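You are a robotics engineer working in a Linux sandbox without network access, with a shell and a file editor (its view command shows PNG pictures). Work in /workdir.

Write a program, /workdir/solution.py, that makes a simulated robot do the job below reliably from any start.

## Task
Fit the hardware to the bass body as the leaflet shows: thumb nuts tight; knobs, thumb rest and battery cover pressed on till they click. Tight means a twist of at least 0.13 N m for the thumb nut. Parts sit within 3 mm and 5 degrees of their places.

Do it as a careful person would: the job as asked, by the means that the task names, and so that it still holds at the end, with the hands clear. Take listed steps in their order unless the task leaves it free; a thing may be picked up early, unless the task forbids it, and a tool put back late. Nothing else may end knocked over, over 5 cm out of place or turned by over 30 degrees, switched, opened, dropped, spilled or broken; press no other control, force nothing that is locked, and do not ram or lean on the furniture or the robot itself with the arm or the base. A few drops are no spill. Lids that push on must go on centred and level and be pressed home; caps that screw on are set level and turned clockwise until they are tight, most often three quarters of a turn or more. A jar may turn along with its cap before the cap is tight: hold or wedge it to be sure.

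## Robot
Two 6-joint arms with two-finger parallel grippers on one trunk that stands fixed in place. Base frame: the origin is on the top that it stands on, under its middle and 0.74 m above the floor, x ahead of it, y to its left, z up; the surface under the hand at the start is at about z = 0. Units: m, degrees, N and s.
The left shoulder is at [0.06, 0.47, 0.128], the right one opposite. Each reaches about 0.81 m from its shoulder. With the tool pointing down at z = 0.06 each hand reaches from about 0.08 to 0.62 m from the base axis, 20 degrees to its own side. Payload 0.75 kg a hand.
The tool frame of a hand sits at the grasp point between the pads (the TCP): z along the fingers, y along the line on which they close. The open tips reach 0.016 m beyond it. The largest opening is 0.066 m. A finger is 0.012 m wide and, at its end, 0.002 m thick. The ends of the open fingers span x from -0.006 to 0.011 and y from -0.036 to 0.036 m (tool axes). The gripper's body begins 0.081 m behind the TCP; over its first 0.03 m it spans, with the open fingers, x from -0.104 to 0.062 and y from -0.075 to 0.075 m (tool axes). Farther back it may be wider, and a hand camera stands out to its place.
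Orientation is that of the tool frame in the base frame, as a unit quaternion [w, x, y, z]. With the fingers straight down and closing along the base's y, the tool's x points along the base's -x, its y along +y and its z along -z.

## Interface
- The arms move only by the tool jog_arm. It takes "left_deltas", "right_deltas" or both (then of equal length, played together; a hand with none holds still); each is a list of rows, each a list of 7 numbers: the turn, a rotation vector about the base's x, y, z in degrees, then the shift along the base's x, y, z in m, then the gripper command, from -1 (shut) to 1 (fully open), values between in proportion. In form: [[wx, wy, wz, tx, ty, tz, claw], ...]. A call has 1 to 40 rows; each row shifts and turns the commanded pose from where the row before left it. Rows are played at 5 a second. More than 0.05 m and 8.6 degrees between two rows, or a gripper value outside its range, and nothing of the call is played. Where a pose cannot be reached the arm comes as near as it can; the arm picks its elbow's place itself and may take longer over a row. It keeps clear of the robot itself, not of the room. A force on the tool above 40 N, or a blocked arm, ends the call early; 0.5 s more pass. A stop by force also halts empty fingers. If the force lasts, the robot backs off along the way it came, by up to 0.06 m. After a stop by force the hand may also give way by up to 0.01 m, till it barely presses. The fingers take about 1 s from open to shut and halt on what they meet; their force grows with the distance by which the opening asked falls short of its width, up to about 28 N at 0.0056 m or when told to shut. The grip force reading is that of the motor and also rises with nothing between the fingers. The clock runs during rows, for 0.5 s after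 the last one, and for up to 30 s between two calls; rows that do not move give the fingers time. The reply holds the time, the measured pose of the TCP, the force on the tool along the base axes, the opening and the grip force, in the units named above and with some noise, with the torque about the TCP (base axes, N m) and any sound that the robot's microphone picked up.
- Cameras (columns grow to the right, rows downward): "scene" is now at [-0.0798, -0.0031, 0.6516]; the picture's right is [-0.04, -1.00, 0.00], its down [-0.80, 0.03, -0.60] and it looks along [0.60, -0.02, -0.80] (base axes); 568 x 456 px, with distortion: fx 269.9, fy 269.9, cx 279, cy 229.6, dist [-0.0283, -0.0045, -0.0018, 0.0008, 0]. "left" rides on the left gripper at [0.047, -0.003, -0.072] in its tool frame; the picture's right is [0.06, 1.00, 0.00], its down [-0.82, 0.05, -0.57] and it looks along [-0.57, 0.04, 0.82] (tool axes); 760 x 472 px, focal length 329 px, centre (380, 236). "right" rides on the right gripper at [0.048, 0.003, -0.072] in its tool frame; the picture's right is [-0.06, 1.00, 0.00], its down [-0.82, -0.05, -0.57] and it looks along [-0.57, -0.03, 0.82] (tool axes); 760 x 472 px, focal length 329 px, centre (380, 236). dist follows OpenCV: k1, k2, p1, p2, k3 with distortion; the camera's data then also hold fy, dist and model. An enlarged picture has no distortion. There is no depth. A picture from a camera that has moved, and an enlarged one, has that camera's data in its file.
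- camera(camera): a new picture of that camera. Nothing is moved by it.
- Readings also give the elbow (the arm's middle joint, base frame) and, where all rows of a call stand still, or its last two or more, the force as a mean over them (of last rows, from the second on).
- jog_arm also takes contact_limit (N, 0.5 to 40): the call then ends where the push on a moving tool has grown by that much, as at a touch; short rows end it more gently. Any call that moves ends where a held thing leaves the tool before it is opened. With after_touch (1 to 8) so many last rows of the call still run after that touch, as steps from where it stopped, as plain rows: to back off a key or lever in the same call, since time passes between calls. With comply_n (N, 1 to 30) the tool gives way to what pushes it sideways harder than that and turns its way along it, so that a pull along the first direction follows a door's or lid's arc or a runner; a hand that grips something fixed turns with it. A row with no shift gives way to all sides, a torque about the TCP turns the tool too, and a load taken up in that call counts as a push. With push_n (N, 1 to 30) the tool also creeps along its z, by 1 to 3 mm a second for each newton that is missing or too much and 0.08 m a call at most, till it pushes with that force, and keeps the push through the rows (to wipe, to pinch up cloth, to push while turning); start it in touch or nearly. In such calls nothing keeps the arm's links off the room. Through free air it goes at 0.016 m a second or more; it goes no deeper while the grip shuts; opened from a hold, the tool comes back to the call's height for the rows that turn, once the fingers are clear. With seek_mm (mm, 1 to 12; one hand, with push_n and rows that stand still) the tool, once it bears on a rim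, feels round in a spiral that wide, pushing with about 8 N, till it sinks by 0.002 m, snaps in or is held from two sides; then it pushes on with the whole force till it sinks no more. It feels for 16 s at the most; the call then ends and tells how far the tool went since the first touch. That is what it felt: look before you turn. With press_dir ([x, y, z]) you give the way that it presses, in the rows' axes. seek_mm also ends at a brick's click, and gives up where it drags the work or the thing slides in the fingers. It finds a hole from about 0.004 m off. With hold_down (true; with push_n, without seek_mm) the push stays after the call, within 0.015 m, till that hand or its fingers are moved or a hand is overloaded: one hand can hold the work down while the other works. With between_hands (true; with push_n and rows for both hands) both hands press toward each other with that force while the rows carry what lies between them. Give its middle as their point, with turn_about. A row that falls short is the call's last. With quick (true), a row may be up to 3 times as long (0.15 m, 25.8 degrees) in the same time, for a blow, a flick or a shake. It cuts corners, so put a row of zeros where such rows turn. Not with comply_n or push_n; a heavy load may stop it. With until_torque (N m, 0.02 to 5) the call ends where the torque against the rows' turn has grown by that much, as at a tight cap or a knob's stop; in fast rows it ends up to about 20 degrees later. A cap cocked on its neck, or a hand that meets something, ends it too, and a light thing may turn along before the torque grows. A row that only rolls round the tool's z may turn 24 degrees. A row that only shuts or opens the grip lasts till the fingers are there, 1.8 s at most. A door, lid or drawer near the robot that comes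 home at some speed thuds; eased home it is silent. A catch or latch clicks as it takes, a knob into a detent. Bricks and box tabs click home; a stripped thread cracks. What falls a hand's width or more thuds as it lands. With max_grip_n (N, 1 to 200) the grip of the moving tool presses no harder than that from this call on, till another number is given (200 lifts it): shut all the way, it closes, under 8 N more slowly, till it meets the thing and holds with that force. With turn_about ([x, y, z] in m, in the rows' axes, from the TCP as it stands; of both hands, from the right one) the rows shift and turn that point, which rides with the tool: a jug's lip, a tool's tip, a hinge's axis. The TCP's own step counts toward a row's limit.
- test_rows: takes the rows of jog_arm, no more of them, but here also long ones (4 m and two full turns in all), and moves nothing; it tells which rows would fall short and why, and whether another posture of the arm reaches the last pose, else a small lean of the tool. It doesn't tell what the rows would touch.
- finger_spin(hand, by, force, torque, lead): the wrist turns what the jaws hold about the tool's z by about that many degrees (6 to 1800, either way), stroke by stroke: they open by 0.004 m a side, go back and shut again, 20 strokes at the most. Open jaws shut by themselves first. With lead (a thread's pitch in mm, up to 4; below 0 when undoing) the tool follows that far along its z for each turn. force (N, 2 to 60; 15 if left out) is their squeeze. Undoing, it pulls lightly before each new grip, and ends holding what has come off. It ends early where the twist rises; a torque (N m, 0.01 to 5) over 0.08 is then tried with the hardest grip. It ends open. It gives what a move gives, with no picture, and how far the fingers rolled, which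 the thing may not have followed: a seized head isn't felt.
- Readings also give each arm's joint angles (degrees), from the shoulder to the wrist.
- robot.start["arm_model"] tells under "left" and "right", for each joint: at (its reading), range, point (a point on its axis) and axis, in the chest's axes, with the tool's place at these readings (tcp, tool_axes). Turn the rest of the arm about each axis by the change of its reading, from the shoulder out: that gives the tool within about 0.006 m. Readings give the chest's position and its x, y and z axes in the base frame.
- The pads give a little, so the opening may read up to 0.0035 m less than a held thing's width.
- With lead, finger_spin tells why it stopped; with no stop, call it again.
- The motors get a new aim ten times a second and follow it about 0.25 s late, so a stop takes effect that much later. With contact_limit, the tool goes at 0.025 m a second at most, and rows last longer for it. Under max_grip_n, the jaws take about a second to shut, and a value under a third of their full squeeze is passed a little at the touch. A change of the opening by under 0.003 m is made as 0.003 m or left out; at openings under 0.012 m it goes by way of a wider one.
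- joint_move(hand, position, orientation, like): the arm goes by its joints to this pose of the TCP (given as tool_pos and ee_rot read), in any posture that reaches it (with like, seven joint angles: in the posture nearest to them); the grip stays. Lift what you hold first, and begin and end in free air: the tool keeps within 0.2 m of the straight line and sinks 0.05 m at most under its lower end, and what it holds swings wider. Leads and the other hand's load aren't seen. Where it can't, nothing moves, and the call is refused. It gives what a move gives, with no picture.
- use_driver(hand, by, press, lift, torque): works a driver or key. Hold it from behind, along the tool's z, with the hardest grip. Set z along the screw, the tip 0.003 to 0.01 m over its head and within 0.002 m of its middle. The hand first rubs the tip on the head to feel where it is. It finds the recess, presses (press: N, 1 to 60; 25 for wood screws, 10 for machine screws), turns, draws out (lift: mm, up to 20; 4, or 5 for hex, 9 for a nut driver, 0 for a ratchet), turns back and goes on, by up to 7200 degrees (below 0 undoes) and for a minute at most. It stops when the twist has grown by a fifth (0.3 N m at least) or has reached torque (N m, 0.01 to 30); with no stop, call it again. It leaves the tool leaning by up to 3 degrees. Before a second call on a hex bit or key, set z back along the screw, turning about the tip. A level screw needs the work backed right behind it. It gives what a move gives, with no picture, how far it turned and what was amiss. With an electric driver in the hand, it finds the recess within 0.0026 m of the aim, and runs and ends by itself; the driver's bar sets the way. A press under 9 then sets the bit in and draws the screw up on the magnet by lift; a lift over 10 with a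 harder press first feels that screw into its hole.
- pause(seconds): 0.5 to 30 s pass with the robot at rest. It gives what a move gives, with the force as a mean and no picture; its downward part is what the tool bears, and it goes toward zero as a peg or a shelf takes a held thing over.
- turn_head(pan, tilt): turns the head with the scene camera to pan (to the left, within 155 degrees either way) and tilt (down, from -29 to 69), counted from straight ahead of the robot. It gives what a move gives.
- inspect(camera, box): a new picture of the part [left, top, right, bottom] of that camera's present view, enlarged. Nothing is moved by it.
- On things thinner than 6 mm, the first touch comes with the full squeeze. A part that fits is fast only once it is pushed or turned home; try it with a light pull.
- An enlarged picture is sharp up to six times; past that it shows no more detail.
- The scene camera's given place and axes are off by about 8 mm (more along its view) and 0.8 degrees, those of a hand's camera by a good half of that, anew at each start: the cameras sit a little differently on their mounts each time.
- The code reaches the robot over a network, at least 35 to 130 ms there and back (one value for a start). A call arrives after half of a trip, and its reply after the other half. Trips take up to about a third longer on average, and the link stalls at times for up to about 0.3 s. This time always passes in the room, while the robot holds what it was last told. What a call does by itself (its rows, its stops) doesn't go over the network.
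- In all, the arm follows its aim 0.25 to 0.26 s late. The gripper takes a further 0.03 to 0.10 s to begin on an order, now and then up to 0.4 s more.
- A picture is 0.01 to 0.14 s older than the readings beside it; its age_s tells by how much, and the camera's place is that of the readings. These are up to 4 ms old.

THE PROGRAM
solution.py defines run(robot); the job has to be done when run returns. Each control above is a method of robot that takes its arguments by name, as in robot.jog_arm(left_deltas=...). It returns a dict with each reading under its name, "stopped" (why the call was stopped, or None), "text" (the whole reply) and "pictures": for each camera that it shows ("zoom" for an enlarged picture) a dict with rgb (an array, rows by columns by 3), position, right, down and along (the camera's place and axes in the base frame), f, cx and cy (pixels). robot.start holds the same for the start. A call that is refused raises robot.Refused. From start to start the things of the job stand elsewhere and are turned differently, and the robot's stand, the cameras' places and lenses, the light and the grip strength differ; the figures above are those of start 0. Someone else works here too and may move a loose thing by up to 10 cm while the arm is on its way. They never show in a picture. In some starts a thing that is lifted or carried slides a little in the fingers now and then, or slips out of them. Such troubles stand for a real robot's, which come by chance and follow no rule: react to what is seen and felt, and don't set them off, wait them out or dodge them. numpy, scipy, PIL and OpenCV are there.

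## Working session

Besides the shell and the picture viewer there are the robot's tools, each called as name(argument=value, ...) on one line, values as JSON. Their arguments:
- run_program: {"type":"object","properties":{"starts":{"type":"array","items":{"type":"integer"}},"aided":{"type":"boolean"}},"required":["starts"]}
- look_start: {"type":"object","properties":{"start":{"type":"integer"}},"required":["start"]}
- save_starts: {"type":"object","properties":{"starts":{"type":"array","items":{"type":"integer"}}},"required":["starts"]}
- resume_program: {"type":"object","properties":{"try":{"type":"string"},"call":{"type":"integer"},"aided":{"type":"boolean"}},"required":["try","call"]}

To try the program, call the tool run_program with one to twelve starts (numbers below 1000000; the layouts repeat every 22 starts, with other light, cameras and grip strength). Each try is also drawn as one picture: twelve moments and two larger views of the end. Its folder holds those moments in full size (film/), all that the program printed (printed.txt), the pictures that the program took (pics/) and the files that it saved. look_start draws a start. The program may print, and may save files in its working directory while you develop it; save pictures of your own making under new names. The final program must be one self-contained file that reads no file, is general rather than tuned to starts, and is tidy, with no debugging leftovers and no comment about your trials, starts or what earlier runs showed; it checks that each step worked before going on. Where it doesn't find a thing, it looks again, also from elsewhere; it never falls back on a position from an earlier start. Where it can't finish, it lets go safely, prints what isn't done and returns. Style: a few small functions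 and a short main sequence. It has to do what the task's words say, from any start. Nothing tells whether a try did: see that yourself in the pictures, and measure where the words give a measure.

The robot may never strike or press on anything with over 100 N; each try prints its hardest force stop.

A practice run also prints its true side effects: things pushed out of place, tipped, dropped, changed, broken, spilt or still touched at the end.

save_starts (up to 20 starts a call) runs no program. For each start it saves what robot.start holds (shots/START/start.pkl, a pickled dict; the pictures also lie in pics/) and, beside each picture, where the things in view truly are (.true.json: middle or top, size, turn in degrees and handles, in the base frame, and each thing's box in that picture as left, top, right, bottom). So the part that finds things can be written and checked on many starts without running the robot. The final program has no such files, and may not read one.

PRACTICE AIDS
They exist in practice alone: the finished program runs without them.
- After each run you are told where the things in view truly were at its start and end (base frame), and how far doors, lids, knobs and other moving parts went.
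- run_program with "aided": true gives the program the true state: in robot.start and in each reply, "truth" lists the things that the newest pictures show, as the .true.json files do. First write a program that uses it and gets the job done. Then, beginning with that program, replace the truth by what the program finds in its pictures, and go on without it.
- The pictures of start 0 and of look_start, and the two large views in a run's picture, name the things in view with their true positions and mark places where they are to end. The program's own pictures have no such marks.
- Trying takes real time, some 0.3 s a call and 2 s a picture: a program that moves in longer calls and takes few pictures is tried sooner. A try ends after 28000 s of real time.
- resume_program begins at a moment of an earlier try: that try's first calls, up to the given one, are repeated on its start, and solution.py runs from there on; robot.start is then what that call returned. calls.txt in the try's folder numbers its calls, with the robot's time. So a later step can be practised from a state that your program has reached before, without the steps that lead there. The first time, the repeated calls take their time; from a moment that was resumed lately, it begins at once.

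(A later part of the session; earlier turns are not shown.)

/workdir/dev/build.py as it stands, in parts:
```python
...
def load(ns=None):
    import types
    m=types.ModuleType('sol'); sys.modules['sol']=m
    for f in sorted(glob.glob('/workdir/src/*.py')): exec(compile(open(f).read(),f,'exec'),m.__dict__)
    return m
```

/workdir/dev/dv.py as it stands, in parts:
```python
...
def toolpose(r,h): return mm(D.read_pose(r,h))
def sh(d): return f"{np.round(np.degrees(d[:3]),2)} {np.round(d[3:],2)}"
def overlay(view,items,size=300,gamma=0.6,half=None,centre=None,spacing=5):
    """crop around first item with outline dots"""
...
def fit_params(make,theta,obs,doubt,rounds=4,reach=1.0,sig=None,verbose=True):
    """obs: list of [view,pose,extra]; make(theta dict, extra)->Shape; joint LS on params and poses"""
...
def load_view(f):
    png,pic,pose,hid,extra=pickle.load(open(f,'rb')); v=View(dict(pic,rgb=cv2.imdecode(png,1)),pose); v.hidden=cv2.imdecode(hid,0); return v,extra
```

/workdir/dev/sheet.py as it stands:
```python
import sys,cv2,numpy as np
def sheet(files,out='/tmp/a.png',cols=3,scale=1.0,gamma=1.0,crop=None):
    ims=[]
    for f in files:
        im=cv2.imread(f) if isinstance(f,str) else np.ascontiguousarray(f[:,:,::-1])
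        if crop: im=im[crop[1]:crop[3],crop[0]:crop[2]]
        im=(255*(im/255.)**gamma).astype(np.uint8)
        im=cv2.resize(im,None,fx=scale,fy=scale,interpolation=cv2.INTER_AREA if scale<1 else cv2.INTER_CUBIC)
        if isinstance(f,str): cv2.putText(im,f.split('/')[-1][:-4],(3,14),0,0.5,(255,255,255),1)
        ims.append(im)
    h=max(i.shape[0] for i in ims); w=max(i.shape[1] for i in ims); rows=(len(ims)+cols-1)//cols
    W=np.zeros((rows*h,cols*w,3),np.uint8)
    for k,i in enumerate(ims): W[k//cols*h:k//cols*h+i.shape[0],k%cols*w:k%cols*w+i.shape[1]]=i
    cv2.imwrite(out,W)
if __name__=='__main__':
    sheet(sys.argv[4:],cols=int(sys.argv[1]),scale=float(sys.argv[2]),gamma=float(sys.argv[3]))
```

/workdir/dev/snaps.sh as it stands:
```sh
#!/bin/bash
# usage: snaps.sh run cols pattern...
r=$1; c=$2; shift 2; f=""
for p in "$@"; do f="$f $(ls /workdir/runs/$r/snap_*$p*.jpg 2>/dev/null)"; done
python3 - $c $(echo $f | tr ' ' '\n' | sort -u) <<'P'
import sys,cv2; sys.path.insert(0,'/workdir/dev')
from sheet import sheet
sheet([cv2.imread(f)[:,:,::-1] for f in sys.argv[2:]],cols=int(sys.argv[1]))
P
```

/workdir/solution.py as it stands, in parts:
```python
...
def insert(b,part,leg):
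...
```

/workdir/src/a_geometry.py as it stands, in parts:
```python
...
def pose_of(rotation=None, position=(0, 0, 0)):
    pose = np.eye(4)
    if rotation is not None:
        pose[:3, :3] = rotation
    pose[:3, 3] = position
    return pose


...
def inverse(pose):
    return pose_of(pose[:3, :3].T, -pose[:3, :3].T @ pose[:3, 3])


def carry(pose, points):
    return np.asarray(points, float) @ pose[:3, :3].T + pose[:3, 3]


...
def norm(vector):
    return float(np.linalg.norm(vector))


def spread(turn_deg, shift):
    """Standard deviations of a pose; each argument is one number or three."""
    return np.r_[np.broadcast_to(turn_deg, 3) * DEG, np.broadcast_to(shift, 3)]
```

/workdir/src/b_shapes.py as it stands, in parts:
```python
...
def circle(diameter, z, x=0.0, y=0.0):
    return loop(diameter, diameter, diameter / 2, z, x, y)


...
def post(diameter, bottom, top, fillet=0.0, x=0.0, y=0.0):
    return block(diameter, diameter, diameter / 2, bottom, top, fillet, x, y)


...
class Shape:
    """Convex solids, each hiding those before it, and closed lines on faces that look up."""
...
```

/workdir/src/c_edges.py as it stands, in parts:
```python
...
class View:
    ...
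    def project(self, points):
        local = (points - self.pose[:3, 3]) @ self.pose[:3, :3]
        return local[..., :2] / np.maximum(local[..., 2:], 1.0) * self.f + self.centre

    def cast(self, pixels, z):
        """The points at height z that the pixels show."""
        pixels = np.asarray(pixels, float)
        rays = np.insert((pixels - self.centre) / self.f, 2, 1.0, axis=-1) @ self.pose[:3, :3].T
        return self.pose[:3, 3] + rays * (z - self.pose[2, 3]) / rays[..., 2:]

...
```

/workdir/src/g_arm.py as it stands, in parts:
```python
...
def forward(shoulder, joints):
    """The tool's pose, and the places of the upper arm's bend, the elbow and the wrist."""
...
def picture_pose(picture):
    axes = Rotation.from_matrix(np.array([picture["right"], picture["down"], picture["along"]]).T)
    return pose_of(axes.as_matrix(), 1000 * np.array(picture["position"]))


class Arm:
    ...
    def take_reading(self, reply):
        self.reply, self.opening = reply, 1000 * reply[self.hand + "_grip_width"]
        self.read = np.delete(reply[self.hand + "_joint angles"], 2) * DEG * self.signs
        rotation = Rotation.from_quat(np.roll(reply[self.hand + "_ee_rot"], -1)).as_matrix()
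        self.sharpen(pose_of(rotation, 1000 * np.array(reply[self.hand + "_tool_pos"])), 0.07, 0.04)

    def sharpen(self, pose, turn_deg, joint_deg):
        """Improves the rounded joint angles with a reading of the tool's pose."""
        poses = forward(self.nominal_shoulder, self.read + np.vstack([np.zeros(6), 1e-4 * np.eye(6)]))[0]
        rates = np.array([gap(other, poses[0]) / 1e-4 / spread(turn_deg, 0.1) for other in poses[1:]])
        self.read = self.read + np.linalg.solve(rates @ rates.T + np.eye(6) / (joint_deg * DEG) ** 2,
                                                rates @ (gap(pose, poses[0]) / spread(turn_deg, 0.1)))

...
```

resume_program(try="011_start26", call=152, aided=true)

```text
start 26: the program ran to its end; ended at 504 s after 57 calls; force stops 0; side effects: bk nut3 is still touched; picture: runs/013_start26/film.png
truly, at the start (base frame, m): bass body middle [0.298, -0.005, 0.028], turned -3.0 degrees; pickup middle [0.541, 0.418, 0.014], turned 111.0 degrees; pickup middle [0.308, 0.289, 0.014], turned -135.0 degrees; preamp module middle [0.349, 0.202, 0.009], turned -163.0 degrees; block battery middle [0.282, 0.438, 0.009], turned -114.0 degrees; bridge plate middle [0.457, -0.282, 0.006], turned 92.0 degrees; saddle middle [0.353, -0.48, 0.009], turned 75.0 degrees; saddle middle [0.151, -0.222, 0.009], turned -117.0 degrees; saddle middle [0.206, -0.242, 0.009], turned -85.0 degrees; saddle middle [0.535, -0.353, 0.009], turned 13.0 degrees; control plate middle [0.227, -0.413, 0.016], turned -109.0 degrees; battery cover middle [0.607, 0.256, 0.006], turned -82.0 degrees; thumb rest middle [0.151, 0.249, 0.008], turned -159.0 degrees; dome knob middle [0.414, 0.358, 0.009], turned -59.0 degrees; dome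 knob middle [0.552, 0.321, 0.009], turned -28.0 degrees; dome knob middle [0.4, 0.45, 0.009], turned -120.0 degrees
truly, at the end (base frame, m): bass body middle [0.298, -0.004, 0.028], turned -3.0 degrees; pickup middle [0.35, -0.003, 0.04], turned -4.0 degrees; pickup middle [0.265, 0.001, 0.04], turned 177.0 degrees; block battery middle [0.369, 0.094, 0.027], turned -3.0 degrees; bridge plate middle [0.44, -0.009, 0.053], turned -2.0 degrees; saddle middle [0.353, -0.48, 0.009], turned 75.0 degrees; saddle middle [0.151, -0.222, 0.009], turned -117.0 degrees; saddle middle [0.206, -0.242, 0.009], turned -85.0 degrees; saddle middle [0.535, -0.353, 0.009], turned 13.0 degrees; control plate middle [0.382, -0.105, 0.044], turned 177.0 degrees; battery cover middle [0.607, 0.256, 0.006], turned -82.0 degrees; thumb rest middle [0.151, 0.249, 0.008], turned -159.0 degrees; dome knob middle [0.414, 0.358, 0.009], turned -59.0 degrees; dome knob middle [0.552, 0.321, 0.009], turned -28.0 degrees; dome knob middle [0.4, 0.45, 0.009], turned -120.0 degrees; thumb nut middle [0.303, -0.067, 0.048], turned -160.0 degrees
ry: fn(RB)
         ~~^^^^
  File "solution.py", line 45, in exp
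    if leg.final: insert(b,part,leg); break
                  ~~~~~~^^^^^^^^^^^^
  File "solution.py", line 11, in insert
    b.travel(arm,within_reach(arm,raised(leg.goal,k.travel+12)@inverse(arm.grip)))
    ~~~~~~~~^^^^^^^^^^^^^^^^^^^^^^^^^^^^^^^^^^^^^^^^^^^^^^^^^^^^^^^^^^^^^^^^^^^^^^
  File "/workdir/src/i_bench.py", line 42, in travel
    stopped = arm.follow(plan_route(self.relief(arm.held), arm, goal, load))
                         ~~~~~~~~~~^^^^^^^^^^^^^^^^^^^^^^^^^^^^^^^^^^^^^^^^
  File "/workdir/src/h_plan.py", line 236, in plan_route
    raise Trouble("no clear way for the arm")
sol.Trouble: no clear way for the arm

calls 209 robot s 503.4 real 157 cpu 5
```

```bash
cd /workdir && cat runs/013_start26/log.txt | cut -c1-330 | head -70; dev/snaps.sh 013_start26 5 ""
```

```text
152 0s bridge plate right 52.00 8.00 True (441.7 -5.0 40.0 176.8°)
154 317s   sight bridge plate 0.75 0.27 0.81 [-0.02 -1.01 -0.26] [ 0.92 -0.34  0.51]
155 320s   settle [ 0.01 -0.05 -0.26] [-0.9  -0.43  2.2 ]
156 322s   down [-0.07  0.17  0.04] [ 0.17 -0.75 -1.39]
157 323s   down [-0.38 -0.12 -0.02] [ 0.3  -0.59 -0.15]
158 325s   grip 51.50 52.00 32.90 [-0.01 -0.29  0.13] [-0.33  2.12  0.  ]
160 327s   held 0.83 0.29 0.71 [ 0.39 -0.69  0.17] [ 0.28  0.41 -1.42]
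160 327s F [-0.3, -0.6, -4.4]
162 333s   body 54 [ 0.01 -0.25  0.13] [-0.25  0.24  0.13]
162 333s   held 0.46 0.17 0.72 [ 0.7  -0.86  0.8 ] [-0.82 -0.19  4.18]
167 346s   settle [ 0.06  0.15 -0.29] [ 0.7  -1.38 -0.41]
168 346s   body 50 [ 0.16 -0.09 -0.09] [0.32 0.11 0.78]
168 346s    over [-0.2  -0.24  0.33] [-1.87  2.32 15.7 ] open 51.50 F [-2.5, -3.3, 0.7]
170 349s   body 54 [ 0.01 -0.11  0.  ] [ 0.09 -0.19  0.46]
170 349s    in [-0.06 -0.23  0.24] [-1.9   2.6  13.29] open 51.50 F [-5.7, -7.6, 0.6]
171 357s    > jog_arm stopped in row 5 (right hand): it sank and bears again, or is held from two sides; the commanded pose is now the measured one {'the right tool went since the first touch': [-0.0001, -0.0047, -0.0067], 'stopped in row 5 (right hand)': 'it sank and bears again, or is held from two sides; the commanded pose is
172 357s   body 61 [-0.13  0.03 -0.13] [-0.28 -0.11  0.87]
172 357s    seek [0.5  0.5  0.81] [-2.23 -1.4   6.69] open 51.50 F [6.4, 8.1, 6.5]
175 360s   body 117 [-0.22  0.01  0.09] [0.02 0.07 0.76]
175 360s   Bk (441.6 -4.9 40.8 176.8°)
175 360s   TRUTH {'name': 'bridge plate', 'centre': [0.44, -0.008, 0.053], 'size': [0.052, 0.138, 0.012], 'yaw': -2.0, 'tilt': 6, 'foot_top_z': [0.04, 0.066]}
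175 360s CK bridge_plate
175 360s thumb nut right 22.00 0.00 True (310.2 -98.8 43.5 -3.2°)
177 368s   sight thumb nut 0.80 0.36 1.00 [-0.   -0.01  0.11] [ 3.11  0.89 -4.  ]
178 371s   settle [ 0.21 -0.1  -0.06] [-0.34 -0.11  0.86]
179 373s   down [-0.16  0.04  0.02] [0.93 0.09 0.57]
180 374s   grip 19.80 22.00 33.30 [-0.13  0.21  0.02] [0.45 0.85 0.84]
182 376s   held 0.75 0.35 0.71 [-0.31 -1.34 -0.11] [ 0.1   0.4  -1.44]
182 376s F [-0.8, 0.2, -4.5]
184 382s   body 230 [ 0.06 -0.08 -0.15] [-0.16 -0.09  0.54]
185 382s   held 0.75 0.38 0.70 [ 0.22 -0.25 -0.04] [-0.16 -0.02  0.24]
188 390s   settle [ 0.09 -0.14 -0.12] [0.3  0.   0.16]
189 390s   body 187 [0.1  0.01 0.01] [0.35 0.12 0.62]
189 390s    over [-0.16  0.05  0.05] [-0.71 -0.01 15.15] open 19.80 F [0.1, -0.3, 2.1]
191 392s   body 162 [ 0.03 -0.07 -0.06] [-0.11 -0.45  0.44]
191 392s    in [ 0.09 -0.08 -0.05] [-0.59  0.54  4.9 ] open 19.80 F [-1.0, 0.2, 9.6]
193 395s   body 156 [ 0.03 -0.07  0.  ] [ 0.02 -0.01  0.51]
193 395s    in2 [ 0.12 -0.11 -0.04] [-0.57  0.68  4.85] open 19.80 F [0.4, 0.8, 9.6]
194 416s    > finger_spin the grip shut on nothing {'fingers rolled': 90.0, 'strokes': 2}
194 416s   spun [  -2.72   -0.68 -114.6 ] [ 0.24 -1.8   4.03] 5.40 
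right_joint angles: [57.1, 23.3, 0.0, 88.9, -3.7, 68.4, 174.4]
right_elbow: [0.154, -0.3239, 0.3802]
chest position: [-0.0001, 0.0001, 0.128]
chest axes: [[1.0, 0.0, 0.0], [0.0, 1.0, 0.0], [0.0, 0.0, 1.0]]
head pan, tilt: [0.0, 57.9]
fingers rolled: 90.0
strokes: 2
stopped: the grip shut on nothing
195 476s    > finger_spin the grip shut on nothing {'fingers rolled': 643.0, 'strokes': 5}
195 476s   spun [ 0.15  0.18 21.24] [1.18 1.25 6.44] 0.00 
right_joint angles: [57.1, 23.4, 0.0, 88.2, -3.4, 69.1, 38.4]
right_elbow: [0.154, -0.3239, 0.3802]
chest position: [-0.0001, 0.0001, 0.128]
chest axes: [[1.0, 0.0, 0.0], [0.0, 1.0, 0.0], [0.0, 0.0, 1.0]]
head pan, tilt: [0.0, 57.9]
fingers rolled: 643.0
strokes: 5
stopped: the grip shut on nothing
198 479s   body 153 [ 0.02 -0.14 -0.03] [-0.04  0.25  0.46]
198 479s   Bk (309.8 -99.1 44.0 -3.4°)
198 479s thumb nut right 22.00 0.00 True (453.6 -107.7 43.5 -3.4°)
200 485s   sight thumb nut 0.78 0.35 1.00 [-0.   -0.02  0.28] [ 2.75  0.81 -3.3 ]
205 498s   settle [ 0.   -0.54 -0.14] [0.28 0.11 1.25]
206 500s    > jog_arm stopped in row 4 (right hand): the force on the tool changed by as much as was asked; the commanded pose now lies on the row's line, as far along as the tool got {'stopped in row 4 (right hand)': "the force on the tool changed by as much as was asked; the commanded pose now lies on the row's line, as far al
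206 500s   down [ 0.2  -0.54 -0.07] [ 0.62 -0.57  0.62]
207 501s   grip 19.20 22.00 33.00 [ 0.29  0.37 -0.01] [-1.07 -0.27  0.97]
209 503s   held 0.74 0.36 0.67 [-0.42  4.99  0.03] [ 1.13  0.44 -1.58]
209 503s F [-5.2, -0.1, -3.4]
209 503s Traceback (most recent call last):
  File "/workdir/dev/harness.py", line 44, in main
```

View /tmp/a.png

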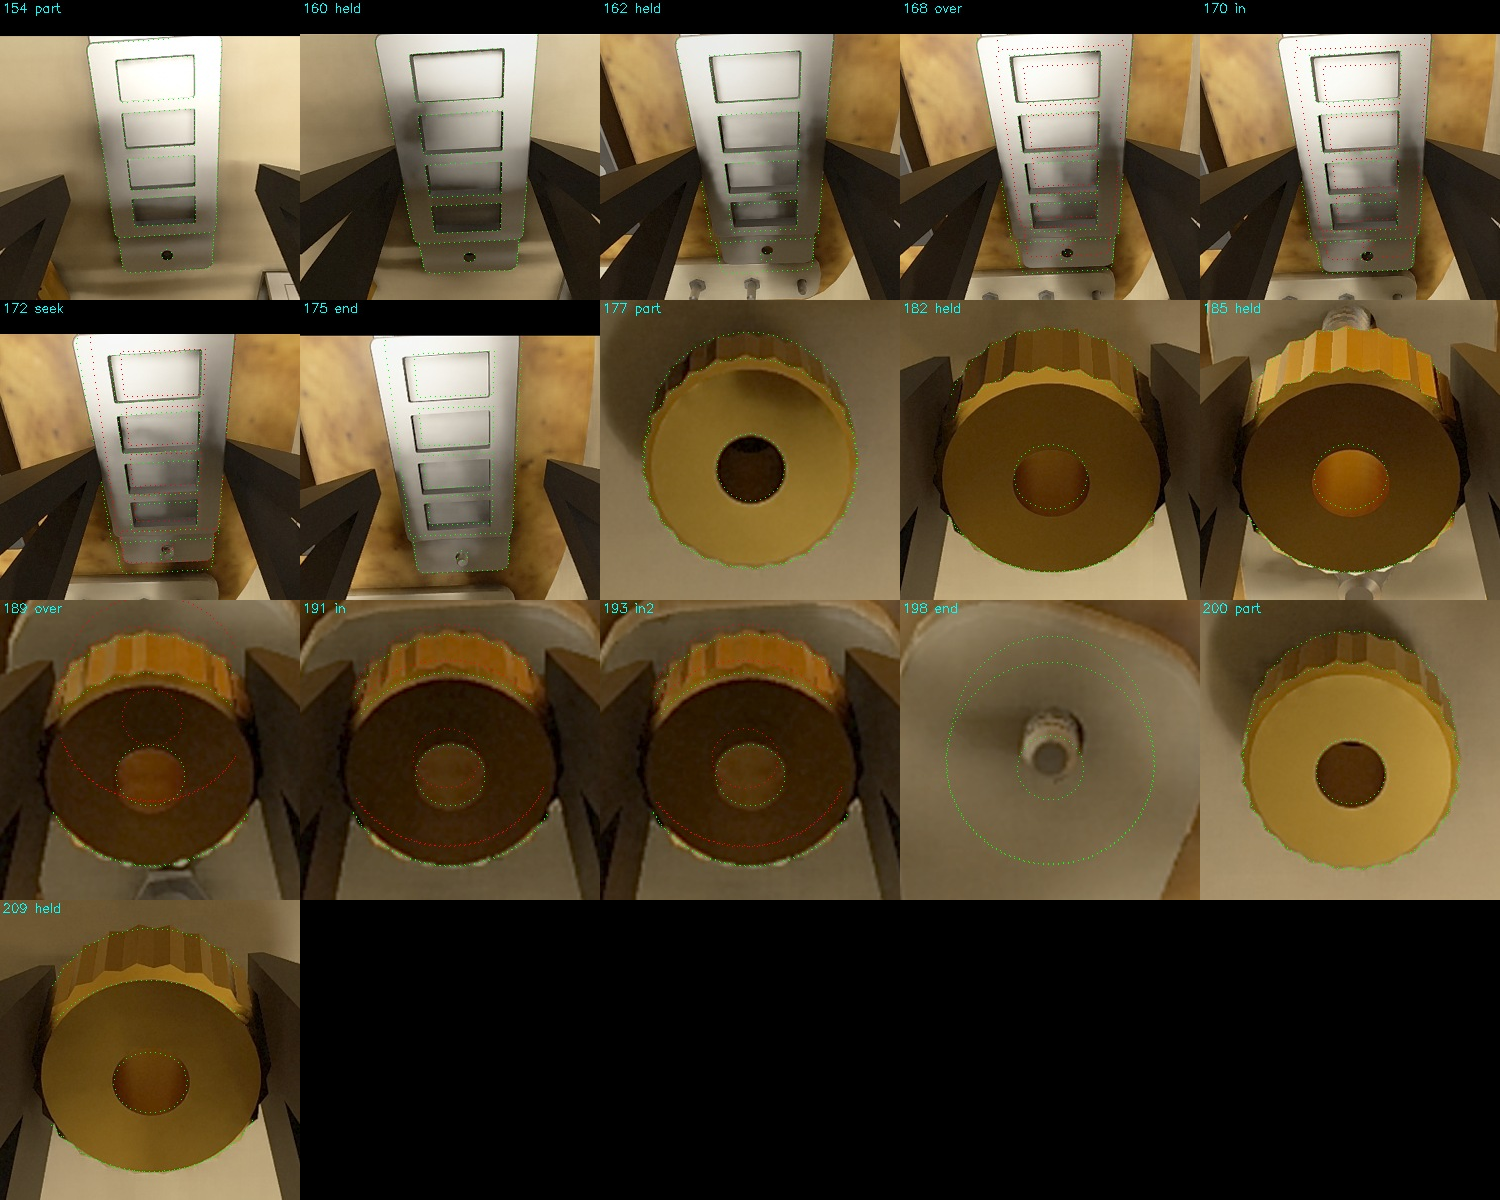

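```bash
cd /workdir && python3 - <<'P'
import pickle
log=pickle.load(open('runs/013_start26/log.pkl','rb'))
seen=set()
for i,(n,k,r) in enumerate(log):
    for t in r.get('truth') or []:
        if t['name']=='thumb nut':
            key=str((t['centre'],t['tilt']))
            if key not in seen: seen.add(key); print(i+153,n,t)
for i,(n,k,r) in enumerate(log):
    if n=='finger_spin': print(r['text'][:1500]); break
P
cat dev/dims.py; ls runs/013_start26/film; ls runs/005_start0/pics | wc -l
```

```text
153 jog_arm {'name': 'thumb nut', 'centre': [0.338, -0.372, 0.008], 'size': [0.021, 0.02, 0.016], 'yaw': 85.0, 'tilt': 0, 'foot_top_z': [0.0, 0.016]}
177 inspect {'name': 'thumb nut', 'centre': [0.462, -0.569, 0.008], 'size': [0.021, 0.02, 0.016], 'yaw': -31.0, 'tilt': 0, 'foot_top_z': [0.0, 0.016]}
181 jog_arm {'name': 'thumb nut', 'centre': [0.461, -0.568, 0.015], 'size': [0.021, 0.02, 0.016], 'yaw': -31.0, 'tilt': 1, 'foot_top_z': [0.007, 0.023]}
183 jog_arm {'name': 'thumb nut', 'centre': [0.308, -0.099, 0.087], 'size': [0.021, 0.02, 0.016], 'yaw': -94.0, 'tilt': 3, 'foot_top_z': [0.078, 0.095]}
186 jog_arm {'name': 'thumb nut', 'centre': [0.306, -0.102, 0.075], 'size': [0.021, 0.02, 0.016], 'yaw': -95.0, 'tilt': 1, 'foot_top_z': [0.067, 0.083]}
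187 jog_arm {'name': 'thumb nut', 'centre': [0.306, -0.1, 0.073], 'size': [0.021, 0.02, 0.016], 'yaw': -95.0, 'tilt': 2, 'foot_top_z': [0.065, 0.081]}
188 jog_arm {'name': 'thumb nut', 'centre': [0.306, -0.101, 0.074], 'size': [0.021, 0.02, 0.016], 'yaw': -95.0, 'tilt': 2, 'foot_top_z': [0.065, 0.082]}
190 jog_arm {'name': 'thumb nut', 'centre': [0.306, -0.101, 0.064], 'size': [0.021, 0.02, 0.016], 'yaw': -95.0, 'tilt': 2, 'foot_top_z': [0.055, 0.072]}
192 jog_arm {'name': 'thumb nut', 'centre': [0.306, -0.1, 0.064], 'size': [0.021, 0.02, 0.016], 'yaw': -95.0, 'tilt': 2, 'foot_top_z': [0.055, 0.072]}
194 finger_spin {'name': 'thumb nut', 'centre': [0.303, -0.067, 0.048], 'size': [0.021, 0.02, 0.016], 'yaw': -159.0, 'tilt': 180, 'foot_top_z': [0.04, 0.056]}
time: 415.6
left_tool_pos: [0.2993, 0.4702, 0.2969]
left_ee_rot: [0.013, 0.049, 0.999, 0.007]
left_contact_force: [0.0, 0.3, 0.3]
left_mean force: [-0.04, -0.11, 0.16]
left_ft_torque: [0.02, 0.01, -0.03]
left_grip_width: 0.0464
left_gripper_force: 0.0
left_joint angles: [0.6, -22.2, 0.0, 99.1, -0.8, 101.6, -5.2]
left_elbow: [0.0023, 0.471, 0.4281]
right_tool_pos: [0.314, -0.0993, 0.0676]
right_ee_rot: [0.03, 0.848, 0.53, 0.008]
right_contact_force: [-2.1, -4.1, 0.9]
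right_mean force: [-2.98, -3.87, 0.94]
right_ft_torque: [0.07, -0.08, 0.03]
right_grip_width: 0.0054
right_gripper_force: 16.7
right_joint angles: [57.1, 23.3, 0.0, 88.9, -3.7, 68.4, 174.4]
right_elbow: [0.154, -0.3239, 0.3802]
chest position: [-0.0001, 0.0001, 0.128]
chest axes: [[1.0, 0.0, 0.0], [0.0, 1.0, 0.0], [0.0, 0.0, 1.0]]
head pan, tilt: [0.0, 57.9]
fingers rolled: 90.0
strokes: 2
stopped: the grip shut on nothing
from dv import *
M={}
M['pickup']=(lambda t,e:Shape([block(38,100,t['r'],0,28,t['f'])],[circle(t['d'],t['z'],x*t['x'],y*t['y']) for x in (-1,1) for y in (-1.5,-.5,.5,1.5)]),dict(r=3,f=1,d=9,z=28,x=8.5,y=19))
M['preamp module']=(lambda t,e:Shape([block(50,t['w'],t['r'],0,t['h'],t['f'])],[circle(t['d'],t['z'],x*t['x'],0) for x in (-1,1)]),dict(w=26,h=18,r=1.5,f=1,d=9,z=18,x=12))
M['block battery']=(lambda t,e:Shape([block(t['l'],26.4,t['r'],0,t['h'],t['f'],x=-24.2+t['l']/2)],[np.array([(t['b'],-12,t['h']),(t['b'],12,t['h']),(t['b']+1e-3,0,t['h'])])]),dict(l=46,h=17.5,r=1.5,f=1,b=13))
M['bridge plate']=(lambda t,e:Shape([block(52,138,t['r'],0,t['h'],.5),block(t['W'],t['L'],t['R'],t['h'],12,.7)],[circle(t['d'],t['h'],t['hx'],y*t['hy']) for y in (-1,1)]+[loop(t['pl'],t['pw'],0,12,t['px'],y*t['p']) for y in (-1.5,-.5,.5,1.5)]),dict(r=5,h=4,W=52,L=86,R=2.5,d=7,hx=0,hy=58,pl=31,pw=15,px=0,p=19))
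M['saddle']=(lambda t,e:Shape([block(30,t['w'],t['r'],0,t['h'],t['f'])],[loop(t['sl'],t['sw'],0,t['h'])]+[circle(t['d'],t['h'],x*t['x'],y*t['y']) for x in (-1,1) for y in (-1,1)]),dict(w=14,h=17,r=.8,f=.8,sl=27,sw=2,d=2.8,x=8,y=4))
M['control plate']=(lambda t,e:Shape([block(170,38,t['r'],t['b'],t['t'],t['f'])]+[post(t['hd'],t['t'],t['hh'],0,x*t['p']) for x in (-1,0,1)]+[post(t['sd'],t['hh'],32.5,.7,x*t['p']) for x in (-1,0,1)],[circle(t['d'],t['t'],x*t['hx']) for x in (-1,1)]),dict(r=9,b=11,t=16,f=1,hd=11.5,hh=18.5,p=36,sd=6,d=7,hx=72))
M['battery cover']=(lambda t,e:Shape([block(t['L'],t['W'],t['R'],0,t['b']),block(58,36,t['r'],t['b'],t['h'],t['f'])]),dict(L=48,W=26,R=1,b=4,r=3,h=12.5,f=1))
M['thumb rest']=(lambda t,e:Shape([block(52,t['w'],t['r'],0,t['h'],t['f'])],[circle(t['d'],t['h'],x*t['x']) for x in (-1,1)]),dict(w=14,h=15,r=3,f=1.5,d=5.5,x=16))
M['dome knob']=(lambda t,e:Shape([post(19.5,0,t['h'],t['f'])]),dict(h=18,f=3))
M['thumb nut']=(lambda t,e:Shape([post(t['hd'],0,t['b']),post(22,t['b'],t['h'])],[circle(t['d'],t['h']),circle(21.9,t['h'])]),dict(hd=14,b=6,h=16,d=7))
runs=[D.load('/workdir/runs/005_start0'),D.load('/workdir/runs/008_start2')]
def views(name,make,th):
    out=[]
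    for L,V in runs:
        things={}
        for n,k,r in L:
            for t in r.get('truth') or []:
                if t['name']==name: things[tuple(np.round(t['centre'],2))]=t
        for v in V:
            if v['cam']=='scene': continue
            view=View(v['pic'],campose(v['pic'])); h=v['cam']
            view.hide(fingers(v['read'][h+'_grip_width']*1000),toolpose(v['read'],h)@pose_of(None,(-6,1.8,1) if L is runs[1][0] else (0,1.5,-7) if h=='left' else (-4,-2,8)),2)
            for t in things.values():
                P=upright(t['centre'][0]*1000,t['centre'][1]*1000,0,t['yaw']*DEG); d=norm(P[:3,3]-view.pose[:3,3]); sc=view.scale(P[:3,3])
                if not view.shows(view.project(P[:3,3]),50) or sc*max(t['size'])*1000<100 or sc>30 or d>230: continue
                shp=make(th,0); fs=[]
                for z in (-14,-7,0,7,14):
                    for q in search(view,shp,[moved(P,np.r_[0,0,a*DEG,0,0,z]) for a in ((0,) if 'knob' in name or 'nut' in name else (-6,-3,0,3,6))],28,1.5,2):
                        fs.append(refine(view,shp,q,spread(2.5,8),2.5))
                f=max(fs,key=lambda f:f.strength*f.seen**.5)
                if f.support>.4 and f.seen>.6: out.append([view,f.pose,0])
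    return out
ims=[]
for name in M:
    if sys.argv[1:] and not any(a in name for a in sys.argv[1:]): continue
    make,th=M[name]; obs=views(name,make,th); print(name,len(obs))
    if not obs: continue
    th=fit_params(make,th,obs,spread(2.5,8),reach=1.0,rounds=5,sig=dict(r=1,f=.5,R=1))
    obs.sort(key=lambda o:-o[0].scale(o[1][:3,3])); ims+=[overlay(o[0],[(make(th,0),o[1])],360) for o in obs[:2]]
sheet(ims,cols=5)
00_314s.png
01_333s.png
02_333s.png
03_357s.png
04_376s.png
05_376s.png
06_416s.png
07_416s.png
08_476s.png
09_503s.png
10_503s.png
11_504s.png
116
```

```bash
cd /workdir && cat > /tmp/t2.py <<'P'
import sys; sys.path.insert(0,'/workdir/dev')
from harness import *
b=pickle.load(open('/workdir/runs/011_start26/ck_control_plate.pkl','rb')); A={a.hand:a for a in b.arms}
for run,n0 in (('011',46),('013',153)):
  log=pickle.load(open(f'/workdir/runs/{run}_start26/log.pkl','rb'))
  for i in range(1,len(log)):
    n,k,r=log[i]
    if n in('camera','inspect') and log[i-1][0]=='jog_arm':
        h=k['camera']; a=A[h]; a.take_reading(log[i-1][2]); T0=a.tool; q0=a.read
        pic=list(r['pictures'].values())[0]; a.sharpen(picture_pose(pic)@inverse(a.mount),0.01,0.3)
        if norm(gap(a.tool,T0)[3:])>0.3: print(i+n0,h,len(log[i-1][1][h+'_deltas']),'dt',round(r.get('time',0)-log[i-1][2]['time'],2),pic.get('age_s'),sh(gap(a.tool,T0)),(a.read-q0)/DEG)
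print(list(r.keys()))
def make(t,e): return Shape([post(t['D'],t['b'],t['k']),np.vstack([circle(t['D']-1.2,t['k']),circle(t['T'],16)])],[circle(t['d'],16),circle(t['T'],16)])
obs=[]
for f in ('0177_part','0200_part'):
    v,(nm,ps)=load_view(f'/workdir/runs/013_start26/view_{f}.pkl'); P=ps[0].copy(); top=carry(P,(0,0,16)); P[:2,3]=v.cast(v.project(top),16)[:2]; P[2,3]=0; obs.append([v,P,0])
th=fit_params(make,dict(D=20.2,b=6,k=15,T=18.6,d=6.6),obs,spread((.2,.2,.1),(3,3,.5)),reach=0.8,rounds=6)
sheet([overlay(o[0],[(make(th,0),o[1])],600) for o in obs],cols=2)
P
python3 /tmp/t2.py
```

```text
47 left 17 dt -92.2 0.033 [ 0.05  0.11 -0.19] [ 0.06 -0.85 -0.09] [-0.24  0.13 -0.1   0.04  0.08 -0.08]
53 left 26 dt -106.6 0.045 [-0.03 -0.02 -0.02] [ 0.18 -0.35  0.21] [-0.01  0.04 -0.11 -0.    0.03  0.01]
59 left 10 dt -117.4 0.026 [-0.03  0.04 -0.02] [-0.27 -0.29 -0.  ] [-0.02  0.01 -0.02 -0.05  0.01  0.01]
73 left 31 dt -144.0 0.026 [ 0.05  0.09 -0.08] [ 0.13 -1.05  0.19] [-0.01  0.46 -0.9  -0.06  0.53  0.06]
85 right 18 dt -171.5 0.027 [ 0.08  0.01 -0.02] [0.57 0.77 0.13] [-0.02  0.15 -0.28  0.06  0.08 -0.02]
92 right 10 dt -185.0 0.047 [ 0.01 -0.03 -0.02] [ 0.71  0.88 -0.15] [ 0.01  0.22 -0.34 -0.01  0.1   0.03]
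94 right 8 dt -187.7 0.037 [ 0.08 -0.02 -0.03] [ 0.99  0.56 -0.44] [-0.06  0.19 -0.24  0.04 -0.03 -0.04]
97 right 7 dt -191.0 0.038 [-0.   -0.06 -0.01] [ 0.9   0.78 -0.21] [-0.    0.22 -0.34 -0.04  0.08  0.02]
100 left 12 dt -198.7 0.03 [ 0.01  0.06 -0.06] [-0.16 -0.4   0.2 ] [-0.06  0.03 -0.08 -0.04  0.11  0.03]
105 left 16 dt -208.5 0.045 [ 0.08  0.07 -0.11] [-0.08 -1.01 -0.14] [-0.04  0.28 -0.46 -0.03  0.28  0.07]
110 left 10 dt -219.2 0.03 [ 0.03  0.08 -0.07] [ 0.23 -0.85  0.15] [ 0.01  0.24 -0.44 -0.07  0.27  0.09]
112 left 8 dt -221.6 0.052 [ 0.1   0.12 -0.06] [ 0.11 -0.64 -0.25] [ 0.01  0.26 -0.4  -0.07  0.29  0.08]
115 left 7 dt -225.4 0.054 [ 0.02  0.12 -0.05] [ 0.01 -0.87  0.34] [ 0.    0.21 -0.44 -0.1   0.3   0.07]
117 left 24 dt -231.2 0.037 [ 0.01  0.01 -0.11] [-0.19 -0.17 -0.19] [-0.02 -0.02  0.07  0.01 -0.04  0.08]
123 left 24 dt -245.9 0.05 [ 0.08  0.05 -0.08] [ 0.02 -0.9   0.02] [-0.05  0.4  -0.75 -0.    0.45  0.03]
126 left 10 dt -251.5 0.043 [ 0.08  0.09 -0.01] [ 0.1  -0.69  0.05] [-0.01  0.34 -0.64 -0.04  0.42 -0.  ]
128 left 8 dt -254.1 0.032 [ 0.06  0.08 -0.01] [-0.09 -0.99  0.04] [-0.05  0.35 -0.67 -0.03  0.41 -0.03]
130 left 5 dt -272.4 0.027 [ 0.08  0.08 -0.06] [-0.02 -0.5   0.3 ] [-0.02  0.23 -0.48 -0.03  0.36  0.05]
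133 left 7 dt -275.7 0.034 [ 0.13  0.12 -0.02] [-0.16 -0.59 -0.04] [-0.03  0.34 -0.62 -0.04  0.46 -0.  ]
136 right 11 dt -283.6 0.053 [ 0.01 -0.   -0.05] [ 0.7   0.5  -0.23] [ 0.07  0.22 -0.1   0.   -0.12  0.11]
141 right 20 dt -295.1 0.029 [-0.02  0.   -0.04] [ 0.07 -0.09 -0.3 ] [-0.01  0.03  0.02 -0.01 -0.02  0.03]
147 right 10 dt -308.4 0.043 [-0.02  0.04 -0.03] [-0.18  0.03 -0.3 ] [0.01 0.03 0.02 0.01 0.   0.04]
149 right 8 dt -310.8 0.025 [ 0.01 -0.02 -0.06] [ 0.18  0.12 -0.75] [-0.    0.07  0.02 -0.01 -0.12  0.06]
154 right 12 dt -317.3 0.046 [ 0.    0.03 -0.02] [ 0.11 -0.08 -0.27] [-0.02  0.05 -0.02  0.01 -0.   -0.01]
162 right 23 dt -332.9 0.025 [ 0.01  0.04 -0.02] [-1.15  0.88 -0.15] [ 0.13 -0.01  0.05  0.03 -0.03  0.15]
168 right 10 dt -346.3 0.035 [ 0.01  0.08 -0.05] [-0.87  0.77 -0.58] [ 0.1   0.05  0.01  0.04 -0.04  0.15]
170 right 8 dt -348.8 0.034 [-0.01  0.08 -0.04] [-0.82  0.63 -0.52] [ 0.09  0.05  0.    0.03 -0.    0.13]
172 right 5 dt -356.8 0.022 [ 0.08  0.01 -0.07] [-0.76  0.76 -0.33] [ 0.09 -0.04  0.15  0.04 -0.18  0.14]
175 right 7 dt -360.1 0.026 [-0.01  0.05 -0.02] [-0.82  0.83 -0.07] [ 0.11  0.07 -0.12  0.01  0.07  0.14]
177 right 35 dt -368.1 0.051 [ 0.04  0.01 -0.07] [0.5  0.4  0.03] [ 0.05  0.08 -0.13  0.05  0.07  0.09]
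182 right 9 dt -376.2 0.023 [ 0.02 -0.04 -0.06] [ 0.87  0.39 -0.1 ] [ 0.07  0.11 -0.16  0.03  0.01  0.11]
184 right 23 dt -381.6 0.025 [-0.01  0.02 -0.03] [-0.21  0.04 -0.22] [ 0.02  0.01  0.03  0.01 -0.02  0.05]
191 right 8 dt -392.4 0.046 [ 0.    0.01 -0.09] [ 0.09 -0.1  -0.55] [-0.02  0.03  0.06  0.01 -0.09  0.07]
193 right 8 dt -395.0 0.048 [-0.04  0.01 -0.08] [ 0.08 -0.11 -0.52] [-0.01  0.05  0.03 -0.02 -0.04  0.07]
200 right 26 dt -485.4 0.029 [ 0.09 -0.05 -0.04] [ 0.72  0.86 -0.34] [ 0.05  0.45 -0.82  0.09  0.31  0.1 ]
209 right 9 dt -503.4 0.037 [0.05 0.   0.  ] [ 0.83  0.75 -0.22] [ 0.05  0.5  -0.93  0.05  0.44  0.05]
['stopped', 'text', '3.07 times; it has an f, cx and cy of its own', 'truth', 'pictures']
D=21.08(0.07) b=4.17(0.30) k=15.20(0.14) T=20.21(0.05) d=6.94(0.11) | sup [0.78 0.83]
```

View /tmp/a.png

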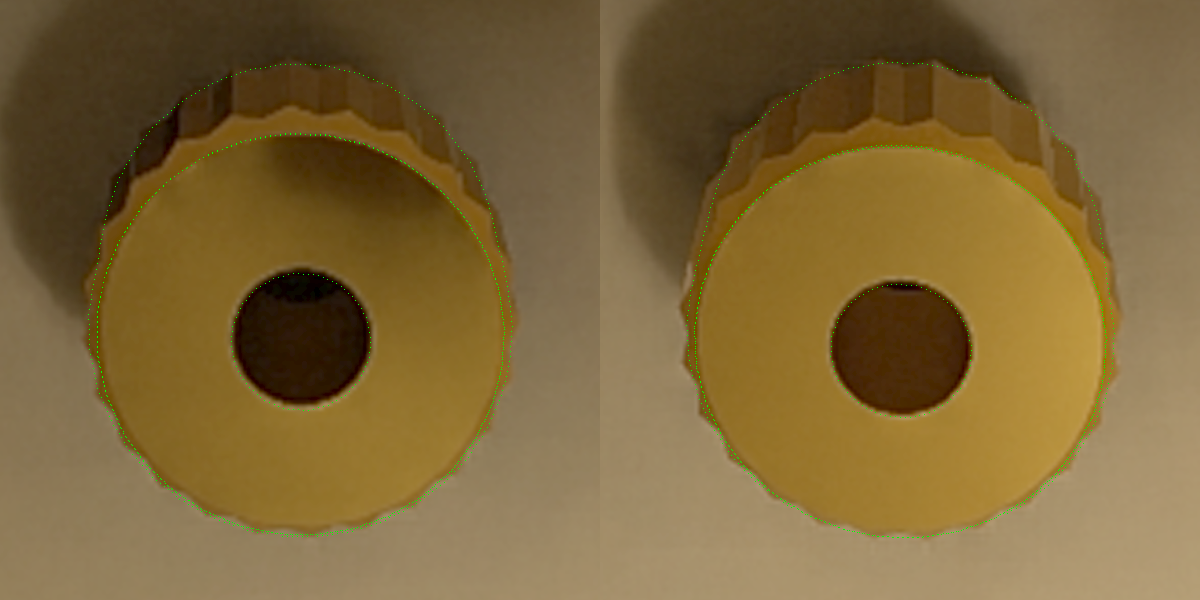

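```bash
cd /workdir && cat > /tmp/t3.py <<'P'
import sys; sys.path.insert(0,'/workdir/dev')
from harness import *
for runs in (('009_start26','011_start26','013_start26'),('009_start29',)):
 b=pickle.load(open(f'/workdir/runs/{runs[0]}/ck_cal.pkl','rb')); A={a.hand:a for a in b.arms}
 for h,a in A.items():
  Q=[];T=[];M=[]
  for run in runs:
    log=pickle.load(open(f'/workdir/runs/{run}/log.pkl','rb'))
    for i,(n,k,r) in enumerate(log):
        if n=='jog_arm' and h+'_deltas' in k:
            Q.append(np.delete(r[h+'_joint angles'],2)*DEG*a.signs); T.append(toolpose(r,h))
            if i+1<len(log) and log[i+1][0] in('camera','inspect'): M.append(gap(inverse(T[-1])@picture_pose(list(log[i+1][2]['pictures'].values())[0]),a.mount))
  Q=np.array(Q); d=np.array([gap(t,forward(a.nominal_shoulder,q)[0]) for q,t in zip(Q,T)])
  print(runs[0],h,len(Q),'pose-FK mean',sh(d.mean(0)),'sd',sh(d.std(0)),'| mount',sh(np.mean(M,0)),'sd',sh(np.std(M,0)))
  def res(x): return np.concatenate([gap(t,forward(a.nominal_shoulder+x[6:9],q+x[:6]*DEG)[0]@pose_of(None,x[9:12]))/spread(.07,.4) for q,t in zip(Q,T)]+[x/3])
  x=optimize.least_squares(res,np.zeros(12)).x; print('    fit',x,res(x)[:-12].reshape(-1,6).std(0)*[.07,.07,.07,.4,.4,.4])
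P
python3 /tmp/t3.py
```

```text
009_start26 left 59 pose-FK mean [-0.02 -0.02  0.04] [ 0.   -0.09  0.34] sd [0.06 0.08 0.07] [0.29 0.2  0.31] | mount [0.08 0.04 0.09] [-0.52  0.3  -0.07] sd [0.04 0.04 0.07] [0.48 0.36 0.19]
    fit [-0.02 -0.02  0.02  0.   -0.03 -0.05  0.02  0.06  0.57 -0.09  0.02  0.3 ] [0.06 0.08 0.07 0.28 0.2  0.31]
009_start26 right 80 pose-FK mean [ 0.01 -0.03 -0.05] [0.01 0.05 0.31] sd [0.06 0.07 0.06] [0.28 0.25 0.32] | mount [0.02 0.02 0.01] [-0.21 -0.44  0.29] sd [0.06 0.05 0.04] [0.48 0.44 0.23]
    fit [ 0.01  0.01 -0.   -0.01 -0.03  0.05 -0.07 -0.08  0.31 -0.1   0.03 -0.06] [0.07 0.07 0.06 0.27 0.25 0.31]
009_start29 left 9 pose-FK mean [-0.03  0.01  0.05] [0.03 0.01 0.26] sd [0.06 0.07 0.07] [0.24 0.29 0.19] | mount [ 0.02 -0.13  0.03] [-0.64  0.09  0.07] sd [0.08 0.12 0.06] [0.55 0.34 0.24]
    fit [-0.01 -0.01  0.03  0.   -0.04 -0.06  0.    0.1  -0.   -0.22  0.   -0.36] [0.05 0.07 0.07 0.11 0.26 0.18]
009_start29 right 9 pose-FK mean [ 0.05  0.01 -0.06] [-0.01 -0.08  0.2 ] sd [0.07 0.08 0.08] [0.37 0.22 0.28] | mount [-0.17 -0.   -0.06] [-0.21 -0.71  0.06] sd [0.12 0.07 0.06] [0.34 0.55 0.25]
    fit [-0.04  0.02 -0.09  0.03  0.03  0.03 -0.23 -0.24 -0.66 -0.13  0.21 -0.54] [0.07 0.07 0.07 0.28 0.18 0.24]
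```

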